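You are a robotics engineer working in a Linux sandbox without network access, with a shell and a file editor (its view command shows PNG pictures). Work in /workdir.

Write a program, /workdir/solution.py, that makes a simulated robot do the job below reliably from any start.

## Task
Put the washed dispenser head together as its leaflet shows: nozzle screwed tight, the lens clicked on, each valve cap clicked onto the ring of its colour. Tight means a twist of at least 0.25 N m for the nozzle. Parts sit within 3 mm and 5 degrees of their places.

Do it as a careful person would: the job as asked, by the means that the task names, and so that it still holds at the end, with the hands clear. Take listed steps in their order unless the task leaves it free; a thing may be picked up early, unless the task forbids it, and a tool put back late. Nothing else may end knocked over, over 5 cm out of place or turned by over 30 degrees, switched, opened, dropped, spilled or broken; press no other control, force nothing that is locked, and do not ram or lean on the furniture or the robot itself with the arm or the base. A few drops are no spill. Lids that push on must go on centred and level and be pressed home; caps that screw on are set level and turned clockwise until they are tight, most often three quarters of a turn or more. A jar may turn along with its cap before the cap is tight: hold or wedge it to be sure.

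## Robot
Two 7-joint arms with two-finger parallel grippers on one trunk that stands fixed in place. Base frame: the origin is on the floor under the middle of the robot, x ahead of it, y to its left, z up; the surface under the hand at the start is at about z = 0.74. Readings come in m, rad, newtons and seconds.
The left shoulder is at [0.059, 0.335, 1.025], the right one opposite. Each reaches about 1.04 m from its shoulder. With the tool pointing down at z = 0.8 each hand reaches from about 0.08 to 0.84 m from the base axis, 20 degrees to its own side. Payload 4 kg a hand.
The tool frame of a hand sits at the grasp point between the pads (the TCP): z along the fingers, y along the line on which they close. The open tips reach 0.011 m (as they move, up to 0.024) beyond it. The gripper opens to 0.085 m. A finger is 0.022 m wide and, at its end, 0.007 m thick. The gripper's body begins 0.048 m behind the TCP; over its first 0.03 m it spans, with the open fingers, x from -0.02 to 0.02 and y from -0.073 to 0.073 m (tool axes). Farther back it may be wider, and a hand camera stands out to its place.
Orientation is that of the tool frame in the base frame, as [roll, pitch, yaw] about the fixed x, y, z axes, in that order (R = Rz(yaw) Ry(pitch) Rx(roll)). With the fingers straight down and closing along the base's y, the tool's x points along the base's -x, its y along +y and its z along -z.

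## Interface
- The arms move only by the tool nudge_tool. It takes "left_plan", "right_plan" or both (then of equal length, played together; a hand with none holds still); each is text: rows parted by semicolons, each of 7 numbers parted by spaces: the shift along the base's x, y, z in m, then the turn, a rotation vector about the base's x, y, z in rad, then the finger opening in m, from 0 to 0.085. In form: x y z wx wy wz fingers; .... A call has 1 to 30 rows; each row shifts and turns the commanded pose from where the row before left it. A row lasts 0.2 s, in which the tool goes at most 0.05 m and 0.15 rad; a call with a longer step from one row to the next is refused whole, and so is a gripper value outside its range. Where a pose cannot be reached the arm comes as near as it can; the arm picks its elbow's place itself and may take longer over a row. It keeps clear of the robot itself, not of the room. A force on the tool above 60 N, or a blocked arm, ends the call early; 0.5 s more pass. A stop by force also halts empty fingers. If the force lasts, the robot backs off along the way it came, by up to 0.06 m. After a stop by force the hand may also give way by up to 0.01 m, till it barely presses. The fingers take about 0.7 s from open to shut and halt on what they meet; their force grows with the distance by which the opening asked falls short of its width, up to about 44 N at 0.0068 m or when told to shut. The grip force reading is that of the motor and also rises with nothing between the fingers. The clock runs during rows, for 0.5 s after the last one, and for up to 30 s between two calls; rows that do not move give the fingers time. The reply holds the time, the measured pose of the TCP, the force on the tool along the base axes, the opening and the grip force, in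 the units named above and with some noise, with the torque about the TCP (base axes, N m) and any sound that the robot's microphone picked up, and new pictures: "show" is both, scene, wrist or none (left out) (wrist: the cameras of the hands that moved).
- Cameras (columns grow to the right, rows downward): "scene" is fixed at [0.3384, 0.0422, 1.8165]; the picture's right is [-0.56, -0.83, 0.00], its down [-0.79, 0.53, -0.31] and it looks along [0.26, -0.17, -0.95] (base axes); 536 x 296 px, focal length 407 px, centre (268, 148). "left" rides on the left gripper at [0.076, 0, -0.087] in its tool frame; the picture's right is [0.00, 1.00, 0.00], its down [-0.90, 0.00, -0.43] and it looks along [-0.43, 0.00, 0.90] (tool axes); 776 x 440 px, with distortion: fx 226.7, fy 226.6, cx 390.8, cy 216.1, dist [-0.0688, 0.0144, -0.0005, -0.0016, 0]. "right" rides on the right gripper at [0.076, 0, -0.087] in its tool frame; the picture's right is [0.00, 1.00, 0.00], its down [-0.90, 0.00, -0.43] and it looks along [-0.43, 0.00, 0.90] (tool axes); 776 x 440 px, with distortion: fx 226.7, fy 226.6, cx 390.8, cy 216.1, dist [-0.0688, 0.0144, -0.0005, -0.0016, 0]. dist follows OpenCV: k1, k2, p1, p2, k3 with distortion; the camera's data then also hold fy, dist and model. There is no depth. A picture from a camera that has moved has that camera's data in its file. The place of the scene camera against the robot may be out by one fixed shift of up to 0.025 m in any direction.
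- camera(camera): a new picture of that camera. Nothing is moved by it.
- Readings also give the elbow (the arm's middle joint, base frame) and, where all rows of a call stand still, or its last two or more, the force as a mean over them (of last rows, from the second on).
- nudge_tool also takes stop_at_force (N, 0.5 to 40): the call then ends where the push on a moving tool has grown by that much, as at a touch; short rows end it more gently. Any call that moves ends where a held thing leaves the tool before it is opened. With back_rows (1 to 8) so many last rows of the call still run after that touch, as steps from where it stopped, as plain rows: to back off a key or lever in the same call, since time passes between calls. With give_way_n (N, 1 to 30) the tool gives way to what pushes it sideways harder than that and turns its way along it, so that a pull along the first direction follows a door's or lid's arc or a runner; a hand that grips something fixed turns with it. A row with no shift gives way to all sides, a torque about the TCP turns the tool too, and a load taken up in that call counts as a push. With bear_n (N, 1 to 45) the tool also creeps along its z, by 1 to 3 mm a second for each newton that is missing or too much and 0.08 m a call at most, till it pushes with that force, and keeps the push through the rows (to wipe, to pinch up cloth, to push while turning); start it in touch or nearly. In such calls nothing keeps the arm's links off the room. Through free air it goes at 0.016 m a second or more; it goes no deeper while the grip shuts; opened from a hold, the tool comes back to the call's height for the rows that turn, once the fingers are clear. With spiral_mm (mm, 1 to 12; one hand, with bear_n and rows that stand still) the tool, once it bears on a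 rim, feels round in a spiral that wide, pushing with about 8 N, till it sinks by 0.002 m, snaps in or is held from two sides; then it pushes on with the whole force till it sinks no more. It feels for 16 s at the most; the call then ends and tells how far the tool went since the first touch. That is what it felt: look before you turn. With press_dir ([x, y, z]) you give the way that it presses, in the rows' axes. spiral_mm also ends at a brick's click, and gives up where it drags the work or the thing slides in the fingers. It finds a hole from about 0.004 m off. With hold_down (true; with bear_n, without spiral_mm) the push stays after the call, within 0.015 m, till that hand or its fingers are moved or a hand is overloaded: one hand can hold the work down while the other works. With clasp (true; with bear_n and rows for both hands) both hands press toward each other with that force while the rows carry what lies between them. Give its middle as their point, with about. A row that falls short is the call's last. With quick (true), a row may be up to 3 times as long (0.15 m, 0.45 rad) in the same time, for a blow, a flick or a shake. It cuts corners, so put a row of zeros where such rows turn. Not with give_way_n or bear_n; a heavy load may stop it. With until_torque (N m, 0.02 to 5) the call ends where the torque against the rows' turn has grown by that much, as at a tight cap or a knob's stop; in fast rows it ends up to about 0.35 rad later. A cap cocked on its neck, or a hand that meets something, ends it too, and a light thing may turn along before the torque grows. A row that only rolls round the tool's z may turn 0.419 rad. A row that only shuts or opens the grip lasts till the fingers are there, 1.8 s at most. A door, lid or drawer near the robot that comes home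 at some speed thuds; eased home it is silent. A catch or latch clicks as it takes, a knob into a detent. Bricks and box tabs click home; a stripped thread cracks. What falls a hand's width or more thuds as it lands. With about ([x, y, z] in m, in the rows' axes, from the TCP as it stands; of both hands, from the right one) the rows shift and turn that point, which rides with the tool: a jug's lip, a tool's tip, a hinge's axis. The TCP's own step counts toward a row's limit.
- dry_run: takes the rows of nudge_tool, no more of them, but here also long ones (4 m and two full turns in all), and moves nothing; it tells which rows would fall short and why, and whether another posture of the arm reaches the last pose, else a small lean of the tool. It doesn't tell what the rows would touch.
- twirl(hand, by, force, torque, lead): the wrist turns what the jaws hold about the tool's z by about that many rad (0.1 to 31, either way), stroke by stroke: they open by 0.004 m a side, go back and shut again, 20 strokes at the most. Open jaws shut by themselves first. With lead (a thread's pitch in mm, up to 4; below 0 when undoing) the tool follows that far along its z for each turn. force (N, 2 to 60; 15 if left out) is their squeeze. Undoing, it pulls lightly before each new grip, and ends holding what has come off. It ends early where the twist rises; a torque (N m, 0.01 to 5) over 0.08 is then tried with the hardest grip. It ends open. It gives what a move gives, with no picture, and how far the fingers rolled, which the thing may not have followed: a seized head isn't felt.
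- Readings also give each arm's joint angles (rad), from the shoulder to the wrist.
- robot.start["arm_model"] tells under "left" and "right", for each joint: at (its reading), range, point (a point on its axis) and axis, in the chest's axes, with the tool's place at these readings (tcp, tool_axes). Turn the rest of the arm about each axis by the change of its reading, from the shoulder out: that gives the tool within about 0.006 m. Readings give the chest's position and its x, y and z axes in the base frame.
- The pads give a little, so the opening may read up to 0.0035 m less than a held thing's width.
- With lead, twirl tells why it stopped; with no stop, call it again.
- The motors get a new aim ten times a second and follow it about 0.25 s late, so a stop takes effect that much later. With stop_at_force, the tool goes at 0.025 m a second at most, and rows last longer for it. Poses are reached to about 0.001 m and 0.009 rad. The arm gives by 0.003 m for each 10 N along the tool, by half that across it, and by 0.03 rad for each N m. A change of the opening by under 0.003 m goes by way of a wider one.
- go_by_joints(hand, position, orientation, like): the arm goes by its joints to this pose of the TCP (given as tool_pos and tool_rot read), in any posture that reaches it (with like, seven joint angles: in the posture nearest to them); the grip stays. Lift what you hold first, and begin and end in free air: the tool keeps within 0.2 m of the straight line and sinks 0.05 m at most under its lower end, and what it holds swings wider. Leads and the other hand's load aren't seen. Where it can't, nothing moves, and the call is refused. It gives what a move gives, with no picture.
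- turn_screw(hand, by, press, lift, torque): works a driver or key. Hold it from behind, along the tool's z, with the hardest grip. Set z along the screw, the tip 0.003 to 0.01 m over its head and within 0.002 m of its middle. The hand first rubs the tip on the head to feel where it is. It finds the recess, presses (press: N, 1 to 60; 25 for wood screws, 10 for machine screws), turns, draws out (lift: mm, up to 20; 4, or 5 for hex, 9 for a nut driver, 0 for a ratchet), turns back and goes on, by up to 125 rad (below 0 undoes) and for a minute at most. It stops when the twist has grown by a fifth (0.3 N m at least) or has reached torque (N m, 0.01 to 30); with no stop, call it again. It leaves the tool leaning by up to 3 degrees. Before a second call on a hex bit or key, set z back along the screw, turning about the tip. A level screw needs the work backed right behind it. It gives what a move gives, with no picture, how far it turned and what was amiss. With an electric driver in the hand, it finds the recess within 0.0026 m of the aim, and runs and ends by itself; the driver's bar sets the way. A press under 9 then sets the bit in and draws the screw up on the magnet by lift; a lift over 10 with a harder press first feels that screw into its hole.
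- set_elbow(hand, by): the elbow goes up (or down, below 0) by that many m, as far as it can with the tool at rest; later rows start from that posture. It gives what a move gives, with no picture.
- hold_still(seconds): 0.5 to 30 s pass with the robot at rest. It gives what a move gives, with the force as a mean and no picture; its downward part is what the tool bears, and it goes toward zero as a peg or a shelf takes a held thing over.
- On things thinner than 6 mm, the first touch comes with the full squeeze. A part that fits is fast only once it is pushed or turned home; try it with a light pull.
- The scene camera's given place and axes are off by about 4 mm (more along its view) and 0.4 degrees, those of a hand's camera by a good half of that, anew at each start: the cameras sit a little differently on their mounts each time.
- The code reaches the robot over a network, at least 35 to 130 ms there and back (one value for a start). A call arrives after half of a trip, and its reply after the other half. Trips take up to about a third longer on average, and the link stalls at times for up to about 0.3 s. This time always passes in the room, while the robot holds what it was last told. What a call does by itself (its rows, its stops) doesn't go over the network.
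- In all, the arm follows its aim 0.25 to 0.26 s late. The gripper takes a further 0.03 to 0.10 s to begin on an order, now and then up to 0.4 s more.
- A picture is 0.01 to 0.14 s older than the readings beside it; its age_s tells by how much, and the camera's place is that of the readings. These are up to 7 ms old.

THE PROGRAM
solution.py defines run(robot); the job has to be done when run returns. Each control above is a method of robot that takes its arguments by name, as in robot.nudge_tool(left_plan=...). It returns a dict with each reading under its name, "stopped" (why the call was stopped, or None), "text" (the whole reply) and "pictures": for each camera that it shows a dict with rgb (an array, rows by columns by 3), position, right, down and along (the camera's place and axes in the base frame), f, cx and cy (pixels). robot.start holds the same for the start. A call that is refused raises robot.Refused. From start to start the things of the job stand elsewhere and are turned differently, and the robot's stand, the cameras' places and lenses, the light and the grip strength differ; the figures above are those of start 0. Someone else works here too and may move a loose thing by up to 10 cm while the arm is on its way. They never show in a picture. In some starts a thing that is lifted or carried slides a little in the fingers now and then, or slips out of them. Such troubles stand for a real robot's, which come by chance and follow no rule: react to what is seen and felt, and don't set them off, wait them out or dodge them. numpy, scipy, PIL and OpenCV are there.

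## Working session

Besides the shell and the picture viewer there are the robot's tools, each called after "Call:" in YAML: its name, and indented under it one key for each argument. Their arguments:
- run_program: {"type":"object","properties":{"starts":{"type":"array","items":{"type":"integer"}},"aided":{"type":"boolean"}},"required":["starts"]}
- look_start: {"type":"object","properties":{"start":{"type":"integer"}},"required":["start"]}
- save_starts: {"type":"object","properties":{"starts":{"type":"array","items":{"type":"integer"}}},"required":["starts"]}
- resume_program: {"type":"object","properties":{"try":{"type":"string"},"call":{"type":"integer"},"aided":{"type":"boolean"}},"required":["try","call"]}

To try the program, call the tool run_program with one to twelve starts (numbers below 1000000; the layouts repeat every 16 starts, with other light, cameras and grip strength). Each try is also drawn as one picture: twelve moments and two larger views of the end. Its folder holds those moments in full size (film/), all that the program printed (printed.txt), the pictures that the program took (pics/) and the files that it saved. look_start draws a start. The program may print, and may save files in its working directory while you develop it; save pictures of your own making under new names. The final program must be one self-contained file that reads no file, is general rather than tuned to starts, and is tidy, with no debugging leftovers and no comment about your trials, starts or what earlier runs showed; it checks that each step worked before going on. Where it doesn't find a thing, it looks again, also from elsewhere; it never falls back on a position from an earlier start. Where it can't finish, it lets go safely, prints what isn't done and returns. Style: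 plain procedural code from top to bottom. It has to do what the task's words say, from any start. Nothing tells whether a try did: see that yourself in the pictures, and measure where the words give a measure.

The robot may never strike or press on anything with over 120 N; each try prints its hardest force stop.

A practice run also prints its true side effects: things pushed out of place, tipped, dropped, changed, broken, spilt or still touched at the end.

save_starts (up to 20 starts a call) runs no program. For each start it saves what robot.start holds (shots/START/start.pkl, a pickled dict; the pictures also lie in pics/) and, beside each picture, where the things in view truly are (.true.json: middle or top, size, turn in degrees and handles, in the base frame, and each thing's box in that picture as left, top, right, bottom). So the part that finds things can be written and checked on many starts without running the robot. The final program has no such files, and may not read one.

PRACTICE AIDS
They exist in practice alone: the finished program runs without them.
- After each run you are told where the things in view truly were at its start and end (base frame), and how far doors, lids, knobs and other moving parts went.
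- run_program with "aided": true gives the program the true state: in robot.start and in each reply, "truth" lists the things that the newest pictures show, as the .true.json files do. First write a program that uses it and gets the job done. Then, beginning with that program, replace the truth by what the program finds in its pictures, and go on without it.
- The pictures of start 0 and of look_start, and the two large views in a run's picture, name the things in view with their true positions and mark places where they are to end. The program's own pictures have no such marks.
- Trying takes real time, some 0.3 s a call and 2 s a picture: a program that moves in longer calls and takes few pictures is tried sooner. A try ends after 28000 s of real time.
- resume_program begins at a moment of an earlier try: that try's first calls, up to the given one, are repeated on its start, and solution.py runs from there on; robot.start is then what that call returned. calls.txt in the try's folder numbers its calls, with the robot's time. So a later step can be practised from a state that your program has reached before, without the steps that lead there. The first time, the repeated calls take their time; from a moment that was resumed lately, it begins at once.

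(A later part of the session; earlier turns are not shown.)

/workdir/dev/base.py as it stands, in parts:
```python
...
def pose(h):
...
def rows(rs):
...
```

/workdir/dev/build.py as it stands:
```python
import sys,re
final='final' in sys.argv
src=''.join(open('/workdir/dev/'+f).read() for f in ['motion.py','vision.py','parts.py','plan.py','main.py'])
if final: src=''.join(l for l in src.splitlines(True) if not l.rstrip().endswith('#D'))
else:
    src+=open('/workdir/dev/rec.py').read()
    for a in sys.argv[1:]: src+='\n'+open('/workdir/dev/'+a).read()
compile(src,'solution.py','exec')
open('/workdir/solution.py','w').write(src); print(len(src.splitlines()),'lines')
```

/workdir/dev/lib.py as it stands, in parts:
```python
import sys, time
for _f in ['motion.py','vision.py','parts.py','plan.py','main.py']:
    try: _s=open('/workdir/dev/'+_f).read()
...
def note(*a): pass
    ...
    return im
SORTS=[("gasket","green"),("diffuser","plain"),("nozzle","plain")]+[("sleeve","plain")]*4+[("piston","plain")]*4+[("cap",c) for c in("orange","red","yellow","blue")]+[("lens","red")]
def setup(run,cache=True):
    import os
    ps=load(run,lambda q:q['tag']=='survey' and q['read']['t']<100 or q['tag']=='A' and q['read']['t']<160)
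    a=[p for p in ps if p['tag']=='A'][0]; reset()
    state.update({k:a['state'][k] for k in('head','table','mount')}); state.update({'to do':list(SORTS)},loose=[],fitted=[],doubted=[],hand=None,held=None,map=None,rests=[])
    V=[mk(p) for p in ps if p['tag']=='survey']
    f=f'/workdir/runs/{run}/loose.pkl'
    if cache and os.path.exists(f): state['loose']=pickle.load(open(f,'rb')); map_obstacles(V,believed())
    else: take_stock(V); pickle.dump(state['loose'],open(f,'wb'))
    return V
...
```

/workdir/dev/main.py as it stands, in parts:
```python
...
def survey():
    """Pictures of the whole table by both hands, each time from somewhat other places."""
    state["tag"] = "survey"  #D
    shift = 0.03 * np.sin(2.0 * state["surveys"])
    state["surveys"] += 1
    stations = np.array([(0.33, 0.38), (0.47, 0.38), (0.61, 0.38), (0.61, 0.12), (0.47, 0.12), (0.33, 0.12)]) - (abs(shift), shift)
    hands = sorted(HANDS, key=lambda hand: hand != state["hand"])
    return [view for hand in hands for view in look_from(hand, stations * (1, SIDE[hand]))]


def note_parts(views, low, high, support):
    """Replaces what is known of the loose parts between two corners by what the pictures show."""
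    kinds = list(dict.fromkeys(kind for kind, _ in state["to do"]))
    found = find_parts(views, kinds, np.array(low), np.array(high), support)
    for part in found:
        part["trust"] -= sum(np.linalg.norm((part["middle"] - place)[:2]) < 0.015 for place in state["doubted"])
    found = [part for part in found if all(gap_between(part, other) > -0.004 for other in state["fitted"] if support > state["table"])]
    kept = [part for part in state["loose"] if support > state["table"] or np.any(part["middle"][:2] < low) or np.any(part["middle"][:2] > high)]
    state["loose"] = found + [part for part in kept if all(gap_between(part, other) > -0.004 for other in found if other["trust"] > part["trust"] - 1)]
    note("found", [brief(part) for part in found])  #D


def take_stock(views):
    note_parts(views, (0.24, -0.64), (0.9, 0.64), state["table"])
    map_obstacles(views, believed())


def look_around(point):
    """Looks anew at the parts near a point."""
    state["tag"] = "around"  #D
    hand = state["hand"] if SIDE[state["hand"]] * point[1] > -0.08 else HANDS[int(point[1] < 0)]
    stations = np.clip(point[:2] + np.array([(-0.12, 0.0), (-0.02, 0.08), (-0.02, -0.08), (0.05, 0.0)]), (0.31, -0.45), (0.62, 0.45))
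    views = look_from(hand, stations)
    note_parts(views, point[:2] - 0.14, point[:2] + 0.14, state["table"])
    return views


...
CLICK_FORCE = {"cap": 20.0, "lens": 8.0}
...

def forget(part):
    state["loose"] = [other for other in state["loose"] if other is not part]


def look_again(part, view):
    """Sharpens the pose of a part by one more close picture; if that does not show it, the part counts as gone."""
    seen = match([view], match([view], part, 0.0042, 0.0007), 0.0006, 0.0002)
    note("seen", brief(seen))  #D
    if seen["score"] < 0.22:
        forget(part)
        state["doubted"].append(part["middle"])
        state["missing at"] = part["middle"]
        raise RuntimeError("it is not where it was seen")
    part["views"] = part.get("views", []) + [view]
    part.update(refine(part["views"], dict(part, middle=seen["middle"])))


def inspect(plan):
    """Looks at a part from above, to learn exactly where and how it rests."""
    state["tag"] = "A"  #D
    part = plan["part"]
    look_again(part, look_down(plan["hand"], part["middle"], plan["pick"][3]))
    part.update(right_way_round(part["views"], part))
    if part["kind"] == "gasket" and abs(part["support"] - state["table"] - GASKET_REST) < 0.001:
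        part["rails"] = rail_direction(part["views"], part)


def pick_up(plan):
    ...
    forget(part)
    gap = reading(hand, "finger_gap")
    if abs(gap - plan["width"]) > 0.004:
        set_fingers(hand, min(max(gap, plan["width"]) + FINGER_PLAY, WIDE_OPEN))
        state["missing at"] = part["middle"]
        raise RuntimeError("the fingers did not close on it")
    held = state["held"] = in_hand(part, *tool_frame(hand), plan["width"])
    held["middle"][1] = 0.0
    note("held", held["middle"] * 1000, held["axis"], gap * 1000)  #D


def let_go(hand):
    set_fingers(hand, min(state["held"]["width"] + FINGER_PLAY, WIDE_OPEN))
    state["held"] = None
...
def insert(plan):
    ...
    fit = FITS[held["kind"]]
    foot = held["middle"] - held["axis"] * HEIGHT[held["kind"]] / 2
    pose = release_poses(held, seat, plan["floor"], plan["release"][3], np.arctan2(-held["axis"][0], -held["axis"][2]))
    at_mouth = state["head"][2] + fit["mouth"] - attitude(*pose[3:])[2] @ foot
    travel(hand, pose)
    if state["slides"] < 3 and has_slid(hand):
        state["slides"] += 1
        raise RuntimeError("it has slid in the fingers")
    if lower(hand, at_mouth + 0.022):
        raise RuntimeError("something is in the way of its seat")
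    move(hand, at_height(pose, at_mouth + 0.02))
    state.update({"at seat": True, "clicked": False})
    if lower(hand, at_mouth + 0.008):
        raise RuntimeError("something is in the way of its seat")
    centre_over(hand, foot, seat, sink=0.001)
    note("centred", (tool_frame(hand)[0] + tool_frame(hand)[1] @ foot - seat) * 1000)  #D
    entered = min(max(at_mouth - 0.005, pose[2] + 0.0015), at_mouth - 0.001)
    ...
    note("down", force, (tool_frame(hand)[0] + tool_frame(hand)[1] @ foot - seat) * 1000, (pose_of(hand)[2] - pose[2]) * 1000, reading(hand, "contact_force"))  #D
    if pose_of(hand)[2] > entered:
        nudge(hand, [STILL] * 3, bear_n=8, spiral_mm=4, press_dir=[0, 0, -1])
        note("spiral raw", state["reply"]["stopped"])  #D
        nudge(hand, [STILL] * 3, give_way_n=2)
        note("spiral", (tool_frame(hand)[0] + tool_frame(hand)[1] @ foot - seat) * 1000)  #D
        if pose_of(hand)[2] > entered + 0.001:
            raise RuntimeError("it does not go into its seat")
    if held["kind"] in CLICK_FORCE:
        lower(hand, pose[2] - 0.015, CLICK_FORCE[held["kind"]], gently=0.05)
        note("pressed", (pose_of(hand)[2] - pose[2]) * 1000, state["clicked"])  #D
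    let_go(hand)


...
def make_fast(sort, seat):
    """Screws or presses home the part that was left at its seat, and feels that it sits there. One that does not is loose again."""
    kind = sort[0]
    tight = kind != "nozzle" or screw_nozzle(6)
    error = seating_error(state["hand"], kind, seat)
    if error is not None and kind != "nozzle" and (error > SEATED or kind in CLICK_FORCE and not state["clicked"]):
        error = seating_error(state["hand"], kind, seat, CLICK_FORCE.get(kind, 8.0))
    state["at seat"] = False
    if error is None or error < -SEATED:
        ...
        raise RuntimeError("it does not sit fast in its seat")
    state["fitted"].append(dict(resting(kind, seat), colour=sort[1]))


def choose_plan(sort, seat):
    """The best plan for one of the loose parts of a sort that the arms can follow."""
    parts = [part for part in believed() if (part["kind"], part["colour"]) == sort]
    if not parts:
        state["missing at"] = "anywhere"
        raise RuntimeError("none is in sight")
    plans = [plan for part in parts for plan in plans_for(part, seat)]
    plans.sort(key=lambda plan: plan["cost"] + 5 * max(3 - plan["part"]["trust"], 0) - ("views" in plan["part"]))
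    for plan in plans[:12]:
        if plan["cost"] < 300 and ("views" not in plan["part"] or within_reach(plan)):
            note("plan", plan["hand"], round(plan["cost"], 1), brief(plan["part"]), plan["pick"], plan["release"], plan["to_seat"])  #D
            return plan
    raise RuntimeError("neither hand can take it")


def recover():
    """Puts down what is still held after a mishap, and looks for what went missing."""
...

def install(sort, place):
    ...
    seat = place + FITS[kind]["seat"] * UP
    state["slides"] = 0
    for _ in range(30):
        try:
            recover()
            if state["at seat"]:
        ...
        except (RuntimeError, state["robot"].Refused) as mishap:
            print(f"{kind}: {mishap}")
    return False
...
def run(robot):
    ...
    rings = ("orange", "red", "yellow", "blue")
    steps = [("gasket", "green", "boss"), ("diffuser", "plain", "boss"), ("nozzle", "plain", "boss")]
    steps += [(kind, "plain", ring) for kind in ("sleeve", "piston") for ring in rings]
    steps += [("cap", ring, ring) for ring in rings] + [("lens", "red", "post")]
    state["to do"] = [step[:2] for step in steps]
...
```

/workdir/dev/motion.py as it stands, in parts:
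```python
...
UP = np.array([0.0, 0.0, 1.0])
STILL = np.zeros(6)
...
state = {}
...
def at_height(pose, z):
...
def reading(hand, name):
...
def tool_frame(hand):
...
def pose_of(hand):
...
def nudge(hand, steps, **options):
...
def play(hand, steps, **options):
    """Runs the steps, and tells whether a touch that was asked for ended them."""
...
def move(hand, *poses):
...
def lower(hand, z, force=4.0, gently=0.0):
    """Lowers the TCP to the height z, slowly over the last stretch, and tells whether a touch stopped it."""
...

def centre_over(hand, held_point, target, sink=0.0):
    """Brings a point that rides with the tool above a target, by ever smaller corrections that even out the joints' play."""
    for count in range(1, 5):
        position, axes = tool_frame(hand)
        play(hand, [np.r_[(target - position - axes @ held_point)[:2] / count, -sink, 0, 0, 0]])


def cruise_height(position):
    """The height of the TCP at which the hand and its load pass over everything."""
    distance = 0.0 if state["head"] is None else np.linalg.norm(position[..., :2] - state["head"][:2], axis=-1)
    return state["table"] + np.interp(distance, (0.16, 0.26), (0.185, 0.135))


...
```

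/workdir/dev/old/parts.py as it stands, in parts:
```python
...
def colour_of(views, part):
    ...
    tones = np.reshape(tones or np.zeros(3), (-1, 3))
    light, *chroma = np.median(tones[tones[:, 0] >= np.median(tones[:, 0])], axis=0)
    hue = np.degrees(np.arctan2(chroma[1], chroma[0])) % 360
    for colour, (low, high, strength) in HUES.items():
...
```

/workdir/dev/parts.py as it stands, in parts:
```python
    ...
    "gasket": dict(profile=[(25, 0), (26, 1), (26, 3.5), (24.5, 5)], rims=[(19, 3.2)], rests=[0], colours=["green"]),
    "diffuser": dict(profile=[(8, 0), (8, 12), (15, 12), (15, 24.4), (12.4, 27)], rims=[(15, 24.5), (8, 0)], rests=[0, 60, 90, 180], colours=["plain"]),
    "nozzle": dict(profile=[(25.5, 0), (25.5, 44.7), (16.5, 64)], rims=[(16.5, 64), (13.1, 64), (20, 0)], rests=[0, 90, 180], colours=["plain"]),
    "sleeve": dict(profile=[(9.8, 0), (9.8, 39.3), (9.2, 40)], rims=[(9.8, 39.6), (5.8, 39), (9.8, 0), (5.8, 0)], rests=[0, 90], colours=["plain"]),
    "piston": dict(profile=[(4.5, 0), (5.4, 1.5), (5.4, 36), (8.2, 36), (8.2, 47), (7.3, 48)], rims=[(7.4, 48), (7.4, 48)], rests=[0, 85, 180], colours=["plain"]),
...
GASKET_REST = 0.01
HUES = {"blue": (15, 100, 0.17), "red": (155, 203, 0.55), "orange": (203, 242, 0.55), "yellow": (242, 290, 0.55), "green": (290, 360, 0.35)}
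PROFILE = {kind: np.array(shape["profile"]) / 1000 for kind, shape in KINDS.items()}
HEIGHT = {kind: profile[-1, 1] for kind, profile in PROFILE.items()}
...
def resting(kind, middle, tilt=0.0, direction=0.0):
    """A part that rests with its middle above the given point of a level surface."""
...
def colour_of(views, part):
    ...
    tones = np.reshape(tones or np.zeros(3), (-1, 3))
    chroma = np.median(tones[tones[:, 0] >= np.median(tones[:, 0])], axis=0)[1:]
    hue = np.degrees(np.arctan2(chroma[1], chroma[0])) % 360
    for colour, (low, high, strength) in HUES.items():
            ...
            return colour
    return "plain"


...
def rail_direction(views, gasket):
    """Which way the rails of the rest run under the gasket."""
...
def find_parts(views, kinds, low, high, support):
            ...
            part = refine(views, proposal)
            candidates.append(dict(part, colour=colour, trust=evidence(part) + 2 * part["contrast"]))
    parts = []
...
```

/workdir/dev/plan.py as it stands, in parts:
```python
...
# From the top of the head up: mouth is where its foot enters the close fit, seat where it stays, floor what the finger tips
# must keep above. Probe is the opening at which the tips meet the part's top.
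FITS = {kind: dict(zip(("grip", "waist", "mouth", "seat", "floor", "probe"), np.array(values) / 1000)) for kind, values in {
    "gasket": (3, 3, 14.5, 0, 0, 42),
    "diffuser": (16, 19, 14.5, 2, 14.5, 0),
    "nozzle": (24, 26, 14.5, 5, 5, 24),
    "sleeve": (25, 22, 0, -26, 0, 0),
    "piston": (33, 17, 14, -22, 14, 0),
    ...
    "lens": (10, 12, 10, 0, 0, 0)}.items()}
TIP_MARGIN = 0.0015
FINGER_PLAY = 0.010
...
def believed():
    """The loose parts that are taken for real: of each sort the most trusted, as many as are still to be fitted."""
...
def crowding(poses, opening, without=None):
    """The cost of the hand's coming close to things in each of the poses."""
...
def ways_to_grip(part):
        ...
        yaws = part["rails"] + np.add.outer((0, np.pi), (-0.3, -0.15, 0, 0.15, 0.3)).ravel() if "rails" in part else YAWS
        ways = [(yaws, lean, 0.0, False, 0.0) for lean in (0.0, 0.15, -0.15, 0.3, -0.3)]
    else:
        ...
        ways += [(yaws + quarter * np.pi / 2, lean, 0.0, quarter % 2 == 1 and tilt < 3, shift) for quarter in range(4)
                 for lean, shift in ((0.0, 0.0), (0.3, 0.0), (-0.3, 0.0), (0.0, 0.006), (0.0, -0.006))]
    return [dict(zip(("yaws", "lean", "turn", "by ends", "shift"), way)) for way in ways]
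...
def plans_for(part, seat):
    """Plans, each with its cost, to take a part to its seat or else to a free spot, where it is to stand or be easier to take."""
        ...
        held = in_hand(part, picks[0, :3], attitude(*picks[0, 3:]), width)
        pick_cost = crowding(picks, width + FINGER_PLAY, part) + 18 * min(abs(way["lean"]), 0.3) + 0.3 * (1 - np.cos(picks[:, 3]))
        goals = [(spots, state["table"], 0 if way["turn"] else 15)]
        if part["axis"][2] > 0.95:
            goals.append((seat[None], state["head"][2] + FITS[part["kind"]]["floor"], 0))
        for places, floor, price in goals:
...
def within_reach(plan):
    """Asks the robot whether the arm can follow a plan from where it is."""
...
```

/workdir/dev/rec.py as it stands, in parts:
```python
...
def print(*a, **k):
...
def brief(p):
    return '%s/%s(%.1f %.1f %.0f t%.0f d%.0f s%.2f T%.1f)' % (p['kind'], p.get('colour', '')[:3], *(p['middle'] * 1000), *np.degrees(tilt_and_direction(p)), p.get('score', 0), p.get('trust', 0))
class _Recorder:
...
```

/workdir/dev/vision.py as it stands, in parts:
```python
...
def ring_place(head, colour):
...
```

```bash
cd /workdir/dev; python - <<'E'
def rep(s,a,b):
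    assert s.count(a)==1,(a,s.count(a)); return s.replace(a,b)
s=open('motion.py').read()
old=s[s.index('def centre_over'):s.index('def cruise_height')]
s=s.replace(old,'''def centre_over(hand, held_point, target, sink=0.0):
    """Sinks a little, or until a touch, while a point that rides with the tool is kept above a target.

    The corrections grow ever smaller, which evens out the play of the joints.
    """
    for share in 1 / np.arange(2, 7):
        position, axes = tool_frame(hand)
        if play(hand, [np.r_[share * (target - position - axes @ held_point)[:2], -sink / 5, 0, 0, 0]], stop_at_force=5.0):
            return


''')
open('motion.py','w').write(s)

s=open('parts.py').read()
s=rep(s,'rests=[0, 90, 180], colours=["plain"]),\n    "sleeve"','rests=[0, 90, 180], colours=["black"]),\n    "sleeve"')
s=s.replace('colours=["plain"]','colours=["plain", "black"]')
s=rep(s,'''HUES = {"blue": (15, 100, 0.17), "red": (155, 203, 0.55), "orange": (203, 242, 0.55), "yellow": (242, 290, 0.55), "green": (290, 360, 0.35)}''',
'''HUES = {"blue": (15, 100, 0.17), "red": (155, 203, 0.55), "orange": (203, 242, 0.55), "yellow": (242, 290, 0.55), "green": (290, 360, 0.35),
        "wood": (190, 270, 0.31)}''')
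s=rep(s,'''    chroma = np.median(tones[tones[:, 0] >= np.median(tones[:, 0])], axis=0)[1:]
''','''    light, *chroma = np.median(tones[tones[:, 0] >= np.median(tones[:, 0])], axis=0)
''')
s=rep(s,'''    return "plain"
''','''    return "black" if light < -0.55 else "plain"
''')
s=rep(s,'''candidates.append(dict(part, colour=colour, trust''','''candidates.append(dict(part, colour=colour if part["kind"] == "cap" else None, trust''')
open('parts.py','w').write(s)

s=open('plan.py').read()
s=rep(s,'for lean in (0.0, 0.15, -0.15, 0.3, -0.3)]','for lean in (0.0, 0.15, -0.15, 0.3, -0.3, 0.45, -0.45, 0.7, -0.7)]')
s=rep(s,'((0.0, 0.0), (0.3, 0.0), (-0.3, 0.0), (0.0, 0.006), (0.0, -0.006))]','((0.0, 0.0), (0.3, 0.0), (-0.3, 0.0), (0.6, 0.0), (-0.6, 0.0), (0.0, 0.006), (0.0, -0.006))]')
s=rep(s,'''        pick_cost = crowding(picks, width + FINGER_PLAY, part) + 18 * min(abs(way["lean"]), 0.3) + 0.3 * (1 - np.cos(picks[:, 3]))
''','''        lean_cost = 5.0 if way["turn"] else 18 * abs(way["lean"])
        pick_cost = crowding(picks, width + FINGER_PLAY, part) + lean_cost + 0.3 * (1 - np.cos(picks[:, 3]))
''')
s=rep(s,'''        if part["axis"][2] > 0.95:
            goals''','''        if part["axis"][2] > 0.95 and abs(way["lean"]) < 0.5:
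            goals''')
open('plan.py','w').write(s)

s=open('main.py').read()
s=rep(s,'''    stations = np.array([(0.33, 0.38), (0.47, 0.38), (0.61, 0.38), (0.61, 0.12), (0.47, 0.12), (0.33, 0.12)]) - (abs(shift), shift)
''','''    rows = np.array([0.34, 0.46, 0.58, 0.70]) - abs(shift)
    stations = np.array([(x, 0.38 - shift) for x in rows] + [(x, 0.12 - shift) for x in rows[::-1]])
''')
s=rep(s,'''for other in state["fitted"] if support > state["table"])]''','''for other in state["fitted"])]''')
s=rep(s,'(0.24, -0.64)','(0.26, -0.64)')
s=rep(s,'(0.31, -0.45), (0.62, 0.45))','(0.31, -0.48), (0.7, 0.48))')
s=rep(s,'''    if seen["score"] < 0.22:
''','''    if seen["score"] < max(0.2, part.get("score", 0.0) / 3):
''')
s=rep(s,'''        part["rails"] = rail_direction(part["views"], part)
''','''        part["rails"] = rail_direction(part["views"], part)
        state["rest"] = resting("gasket", part["middle"] - (HEIGHT["gasket"] + GASKET_REST / 2) * UP)
''')
s=rep(s,'''    state["fitted"].append(dict(resting(kind, seat), colour=sort[1]))
''','''    state["fitted"].append(resting(kind, seat))
    if "rest" in state:
        state["fitted"].append(state.pop("rest"))
''')
s=rep(s,'''    note("held", held["middle"] * 1000, held["axis"], gap * 1000)  #D
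''','''    note("held", held["middle"] * 1000, held["axis"], gap * 1000)  #D
    if play(hand, [np.r_[0.004 * UP, 0, 0, 0]] * 2, stop_at_force=12.0):
        let_go(hand)
        lose(part, "it is stuck fast")
''')
s=rep(s,'''def look_again(part, view):''','''def lose(part, reason):
    """Gives up a part that is not what or where it was thought to be; it will be looked for."""
    forget(part)
    state["doubted"].append(part["middle"])
    state["missing at"] = part["middle"]
    raise RuntimeError(reason)


def look_again(part, view):''')
s=rep(s,'''        forget(part)
        state["doubted"].append(part["middle"])
        state["missing at"] = part["middle"]
        raise RuntimeError("it is not where it was seen")
''','''        lose(part, "it is not where it was seen")
''')
s=rep(s,'''        forget(part)
        state["missing at"] = part["middle"]
        raise RuntimeError("the fingers met something on the way down")
''','''        lose(part, "the fingers met something on the way down")
''')
s=rep(s,'''        state["missing at"] = part["middle"]
        raise RuntimeError("the fingers did not close on it")
''','''        lose(part, "the fingers did not close on it")
''')
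old=s[s.index('    if lower(hand, at_mouth + 0.022):'):s.index('    if held["kind"] in CLICK_FORCE:')]
s=s.replace(old,'''    if lower(hand, at_mouth + 0.021):
        raise RuntimeError("something is in the way of its seat")
    move(hand, at_height(pose, at_mouth + 0.018))
    state.update({"at seat": True, "clicked": False})
    centre_over(hand, foot, seat, sink=0.015)
    note("centred", (tool_frame(hand)[0] + tool_frame(hand)[1] @ foot - seat) * 1000)  #D
    entered = max(at_mouth - 0.005, pose[2] + 0.0015)
    for force in (3.0, 6.0):
        if not lower(hand, pose[2], force, gently=0.05) or pose_of(hand)[2] < entered:
            break
    note("down", force, (tool_frame(hand)[0] + tool_frame(hand)[1] @ foot - seat) * 1000, (pose_of(hand)[2] - pose[2]) * 1000, reading(hand, "contact_force"))  #D
    for _ in range(2):
        if pose_of(hand)[2] > entered + 0.0007:
            nudge(hand, [STILL] * 3, bear_n=8, spiral_mm=4, press_dir=[0, 0, -1])
            note("spiral raw", state["reply"]["stopped"])  #D
            nudge(hand, [STILL] * 3, give_way_n=2)
            note("spiral", (tool_frame(hand)[0] + tool_frame(hand)[1] @ foot - seat) * 1000)  #D
    if pose_of(hand)[2] > entered + 0.001:
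        raise RuntimeError("it does not go into its seat")
''')
old=s[s.index('def choose_plan'):s.index('def recover')]
s=s.replace(old,'''def choose_plan(sort, seat):
    """The best plan for one of the loose parts of a sort that the arms can follow."""
    parts = [part for part in believed() if (part["kind"], part["colour"]) == sort]
    plans = [plan for part in parts for plan in plans_for(part, seat)]
    plans.sort(key=lambda plan: plan["cost"] + 5 * max(3 - plan["part"]["trust"], 0) - ("views" in plan["part"]))
    for plan in plans[:40]:
        if plan["cost"] < 300 and ("views" not in plan["part"] or within_reach(plan)):
            note("plan", plan["hand"], round(plan["cost"], 1), brief(plan["part"]), plan["pick"], plan["release"], plan["to_seat"])  #D
            return plan
    state["doubted"] += [part["middle"] for part in parts]
    state["missing at"] = "anywhere"
    raise RuntimeError("neither hand can take it" if parts else "none is in sight")


''')
s=rep(s,'''    state["slides"] = 0
    for _ in range(30):
        try:
''','''    state["slides"], most_surveys = 0, state["surveys"] + 4
    for _ in range(30):
        if state["surveys"] > most_surveys:
            break
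        try:
''')
s=rep(s,'''steps = [("gasket", "green", "boss"), ("diffuser", "plain", "boss"), ("nozzle", "plain", "boss")]
    steps += [(kind, "plain", ring) for kind in ("sleeve", "piston") for ring in rings]
    steps += [("cap", ring, ring) for ring in rings] + [("lens", "red", "post")]''','''steps = [(kind, None, "boss") for kind in ("gasket", "diffuser", "nozzle")]
    steps += [(kind, None, ring) for kind in ("sleeve", "piston") for ring in rings]
    steps += [("cap", ring, ring) for ring in rings] + [("lens", None, "post")]''')
open('main.py','w').write(s)
s=open('rec.py').read(); s=s.replace("p.get('colour', '')[:3]","(p.get('colour') or '')[:3]"); open('rec.py','w').write(s)
s=open('lib.py').read(); s=s.replace('SORTS=[("gasket","green"),("diffuser","plain"),("nozzle","plain")]+[("sleeve","plain")]*4+[("piston","plain")]*4','SORTS=[("gasket",None),("diffuser",None),("nozzle",None)]+[("sleeve",None)]*4+[("piston",None)]*4').replace('[("lens","red")]','[("lens",None)]').replace("q['read']['t']<100 or q['tag']=='A' and q['read']['t']<160","q['read']['t']<120 or q['tag']=='A' and q['read']['t']<190"); open('lib.py','w').write(s)
E
rm ../runs/*/loose.pkl; cat > t33.py <<'E'
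from lib import *
import time
for run,xy in [('012_start19',(0.782,-0.005)),('012_start29',(0.793,0.018))]:
    V=setup(run); part=min(believed(),key=lambda p:np.linalg.norm(p['middle'][:2]-xy))
    for c in ['blue']:
        t=time.time(); P=sorted(plans_for(part,ring_place(state['head'],c)+FITS['piston']['seat']*UP),key=lambda p:p['cost'])
        for p in P[:4]: print(run,p['hand'],'%.1f'%p['cost'],p['pick'],p['release'],p['to_seat'])
        print(time.time()-t)
E
OMP_NUM_THREADS=1 python t33.py
```

```text
012_start19 right 10.3 [ 0.77 -0.01  0.79  0.    0.45] [0.66 0.02 0.84 0.   0.45] True
012_start19 left 10.4 [ 0.77 -0.01  0.79  0.    0.45] [0.66 0.02 0.84 0.17 0.45] True
012_start19 left 10.4 [ 0.78 -0.    0.79  2.44 -0.45] [ 0.66  0.02  0.84  2.44 -0.45] True
012_start19 right 10.4 [ 0.78 -0.01  0.79 -2.27 -0.45] [ 0.67  0.01  0.84 -2.27 -0.45] True
0.1761932373046875
012_start29 left 10.4 [ 0.79  0.02  0.79  2.44 -0.45] [ 0.66  0.02  0.84  2.44 -0.45] True
012_start29 left 10.4 [ 0.78  0.02  0.79  2.97 -0.45] [ 0.66  0.02  0.84  2.97 -0.45] True
012_start29 left 10.5 [0.78 0.02 0.79 0.   0.45] [0.66 0.02 0.84 0.17 0.45] True
012_start29 right 10.5 [ 0.79  0.01  0.79 -2.62 -0.45] [ 0.66  0.01  0.84 -2.62 -0.45] True
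0.3045053482055664
```

```bash
cd /workdir/dev; python - <<'E'
def rep(s,a,b):
    assert s.count(a)==1,(a,s.count(a)); return s.replace(a,b)
s=open('plan.py').read()
old=s[s.index('# must keep above.'):s.index('TIP_MARGIN =')]
s=s.replace(old,'''# must keep above. Probe is the opening at which the tips meet the part's top, lean (in mrad) the most that still lets it enter.
FITS = {kind: dict(zip(("grip", "waist", "mouth", "seat", "floor", "probe", "lean"), np.array(values) / 1000)) for kind, values in {
    "gasket": (3, 3, 14.5, 0, 0, 42, 350),
    "diffuser": (16, 19, 14.5, 2, 14.5, 0, 200),
    "nozzle": (24, 26, 14.5, 5, 5, 24, 350),
    "sleeve": (25, 22, 0, -26, 0, 0, 500),
    "piston": (33, 17, 14, -22, 14, 0, 500),
    "cap": (15, 17, 14, 0, 0, 0, 350),
    "lens": (10, 12, 10, 0, 0, 0, 350)}.items()}
''')
s=rep(s,'abs(way["lean"]) < 0.5:','abs(way["lean"]) < FITS[part["kind"]]["lean"]:')
open('plan.py','w').write(s)
s=open('main.py').read()
s=rep(s,'''            print(f"{kind}: {mishap}")''','''            print(f"{kind}: {str(mishap).split(';')[0]}")''')
open('main.py','w').write(s)
E
python build.py
```

```text
1269 lines
```

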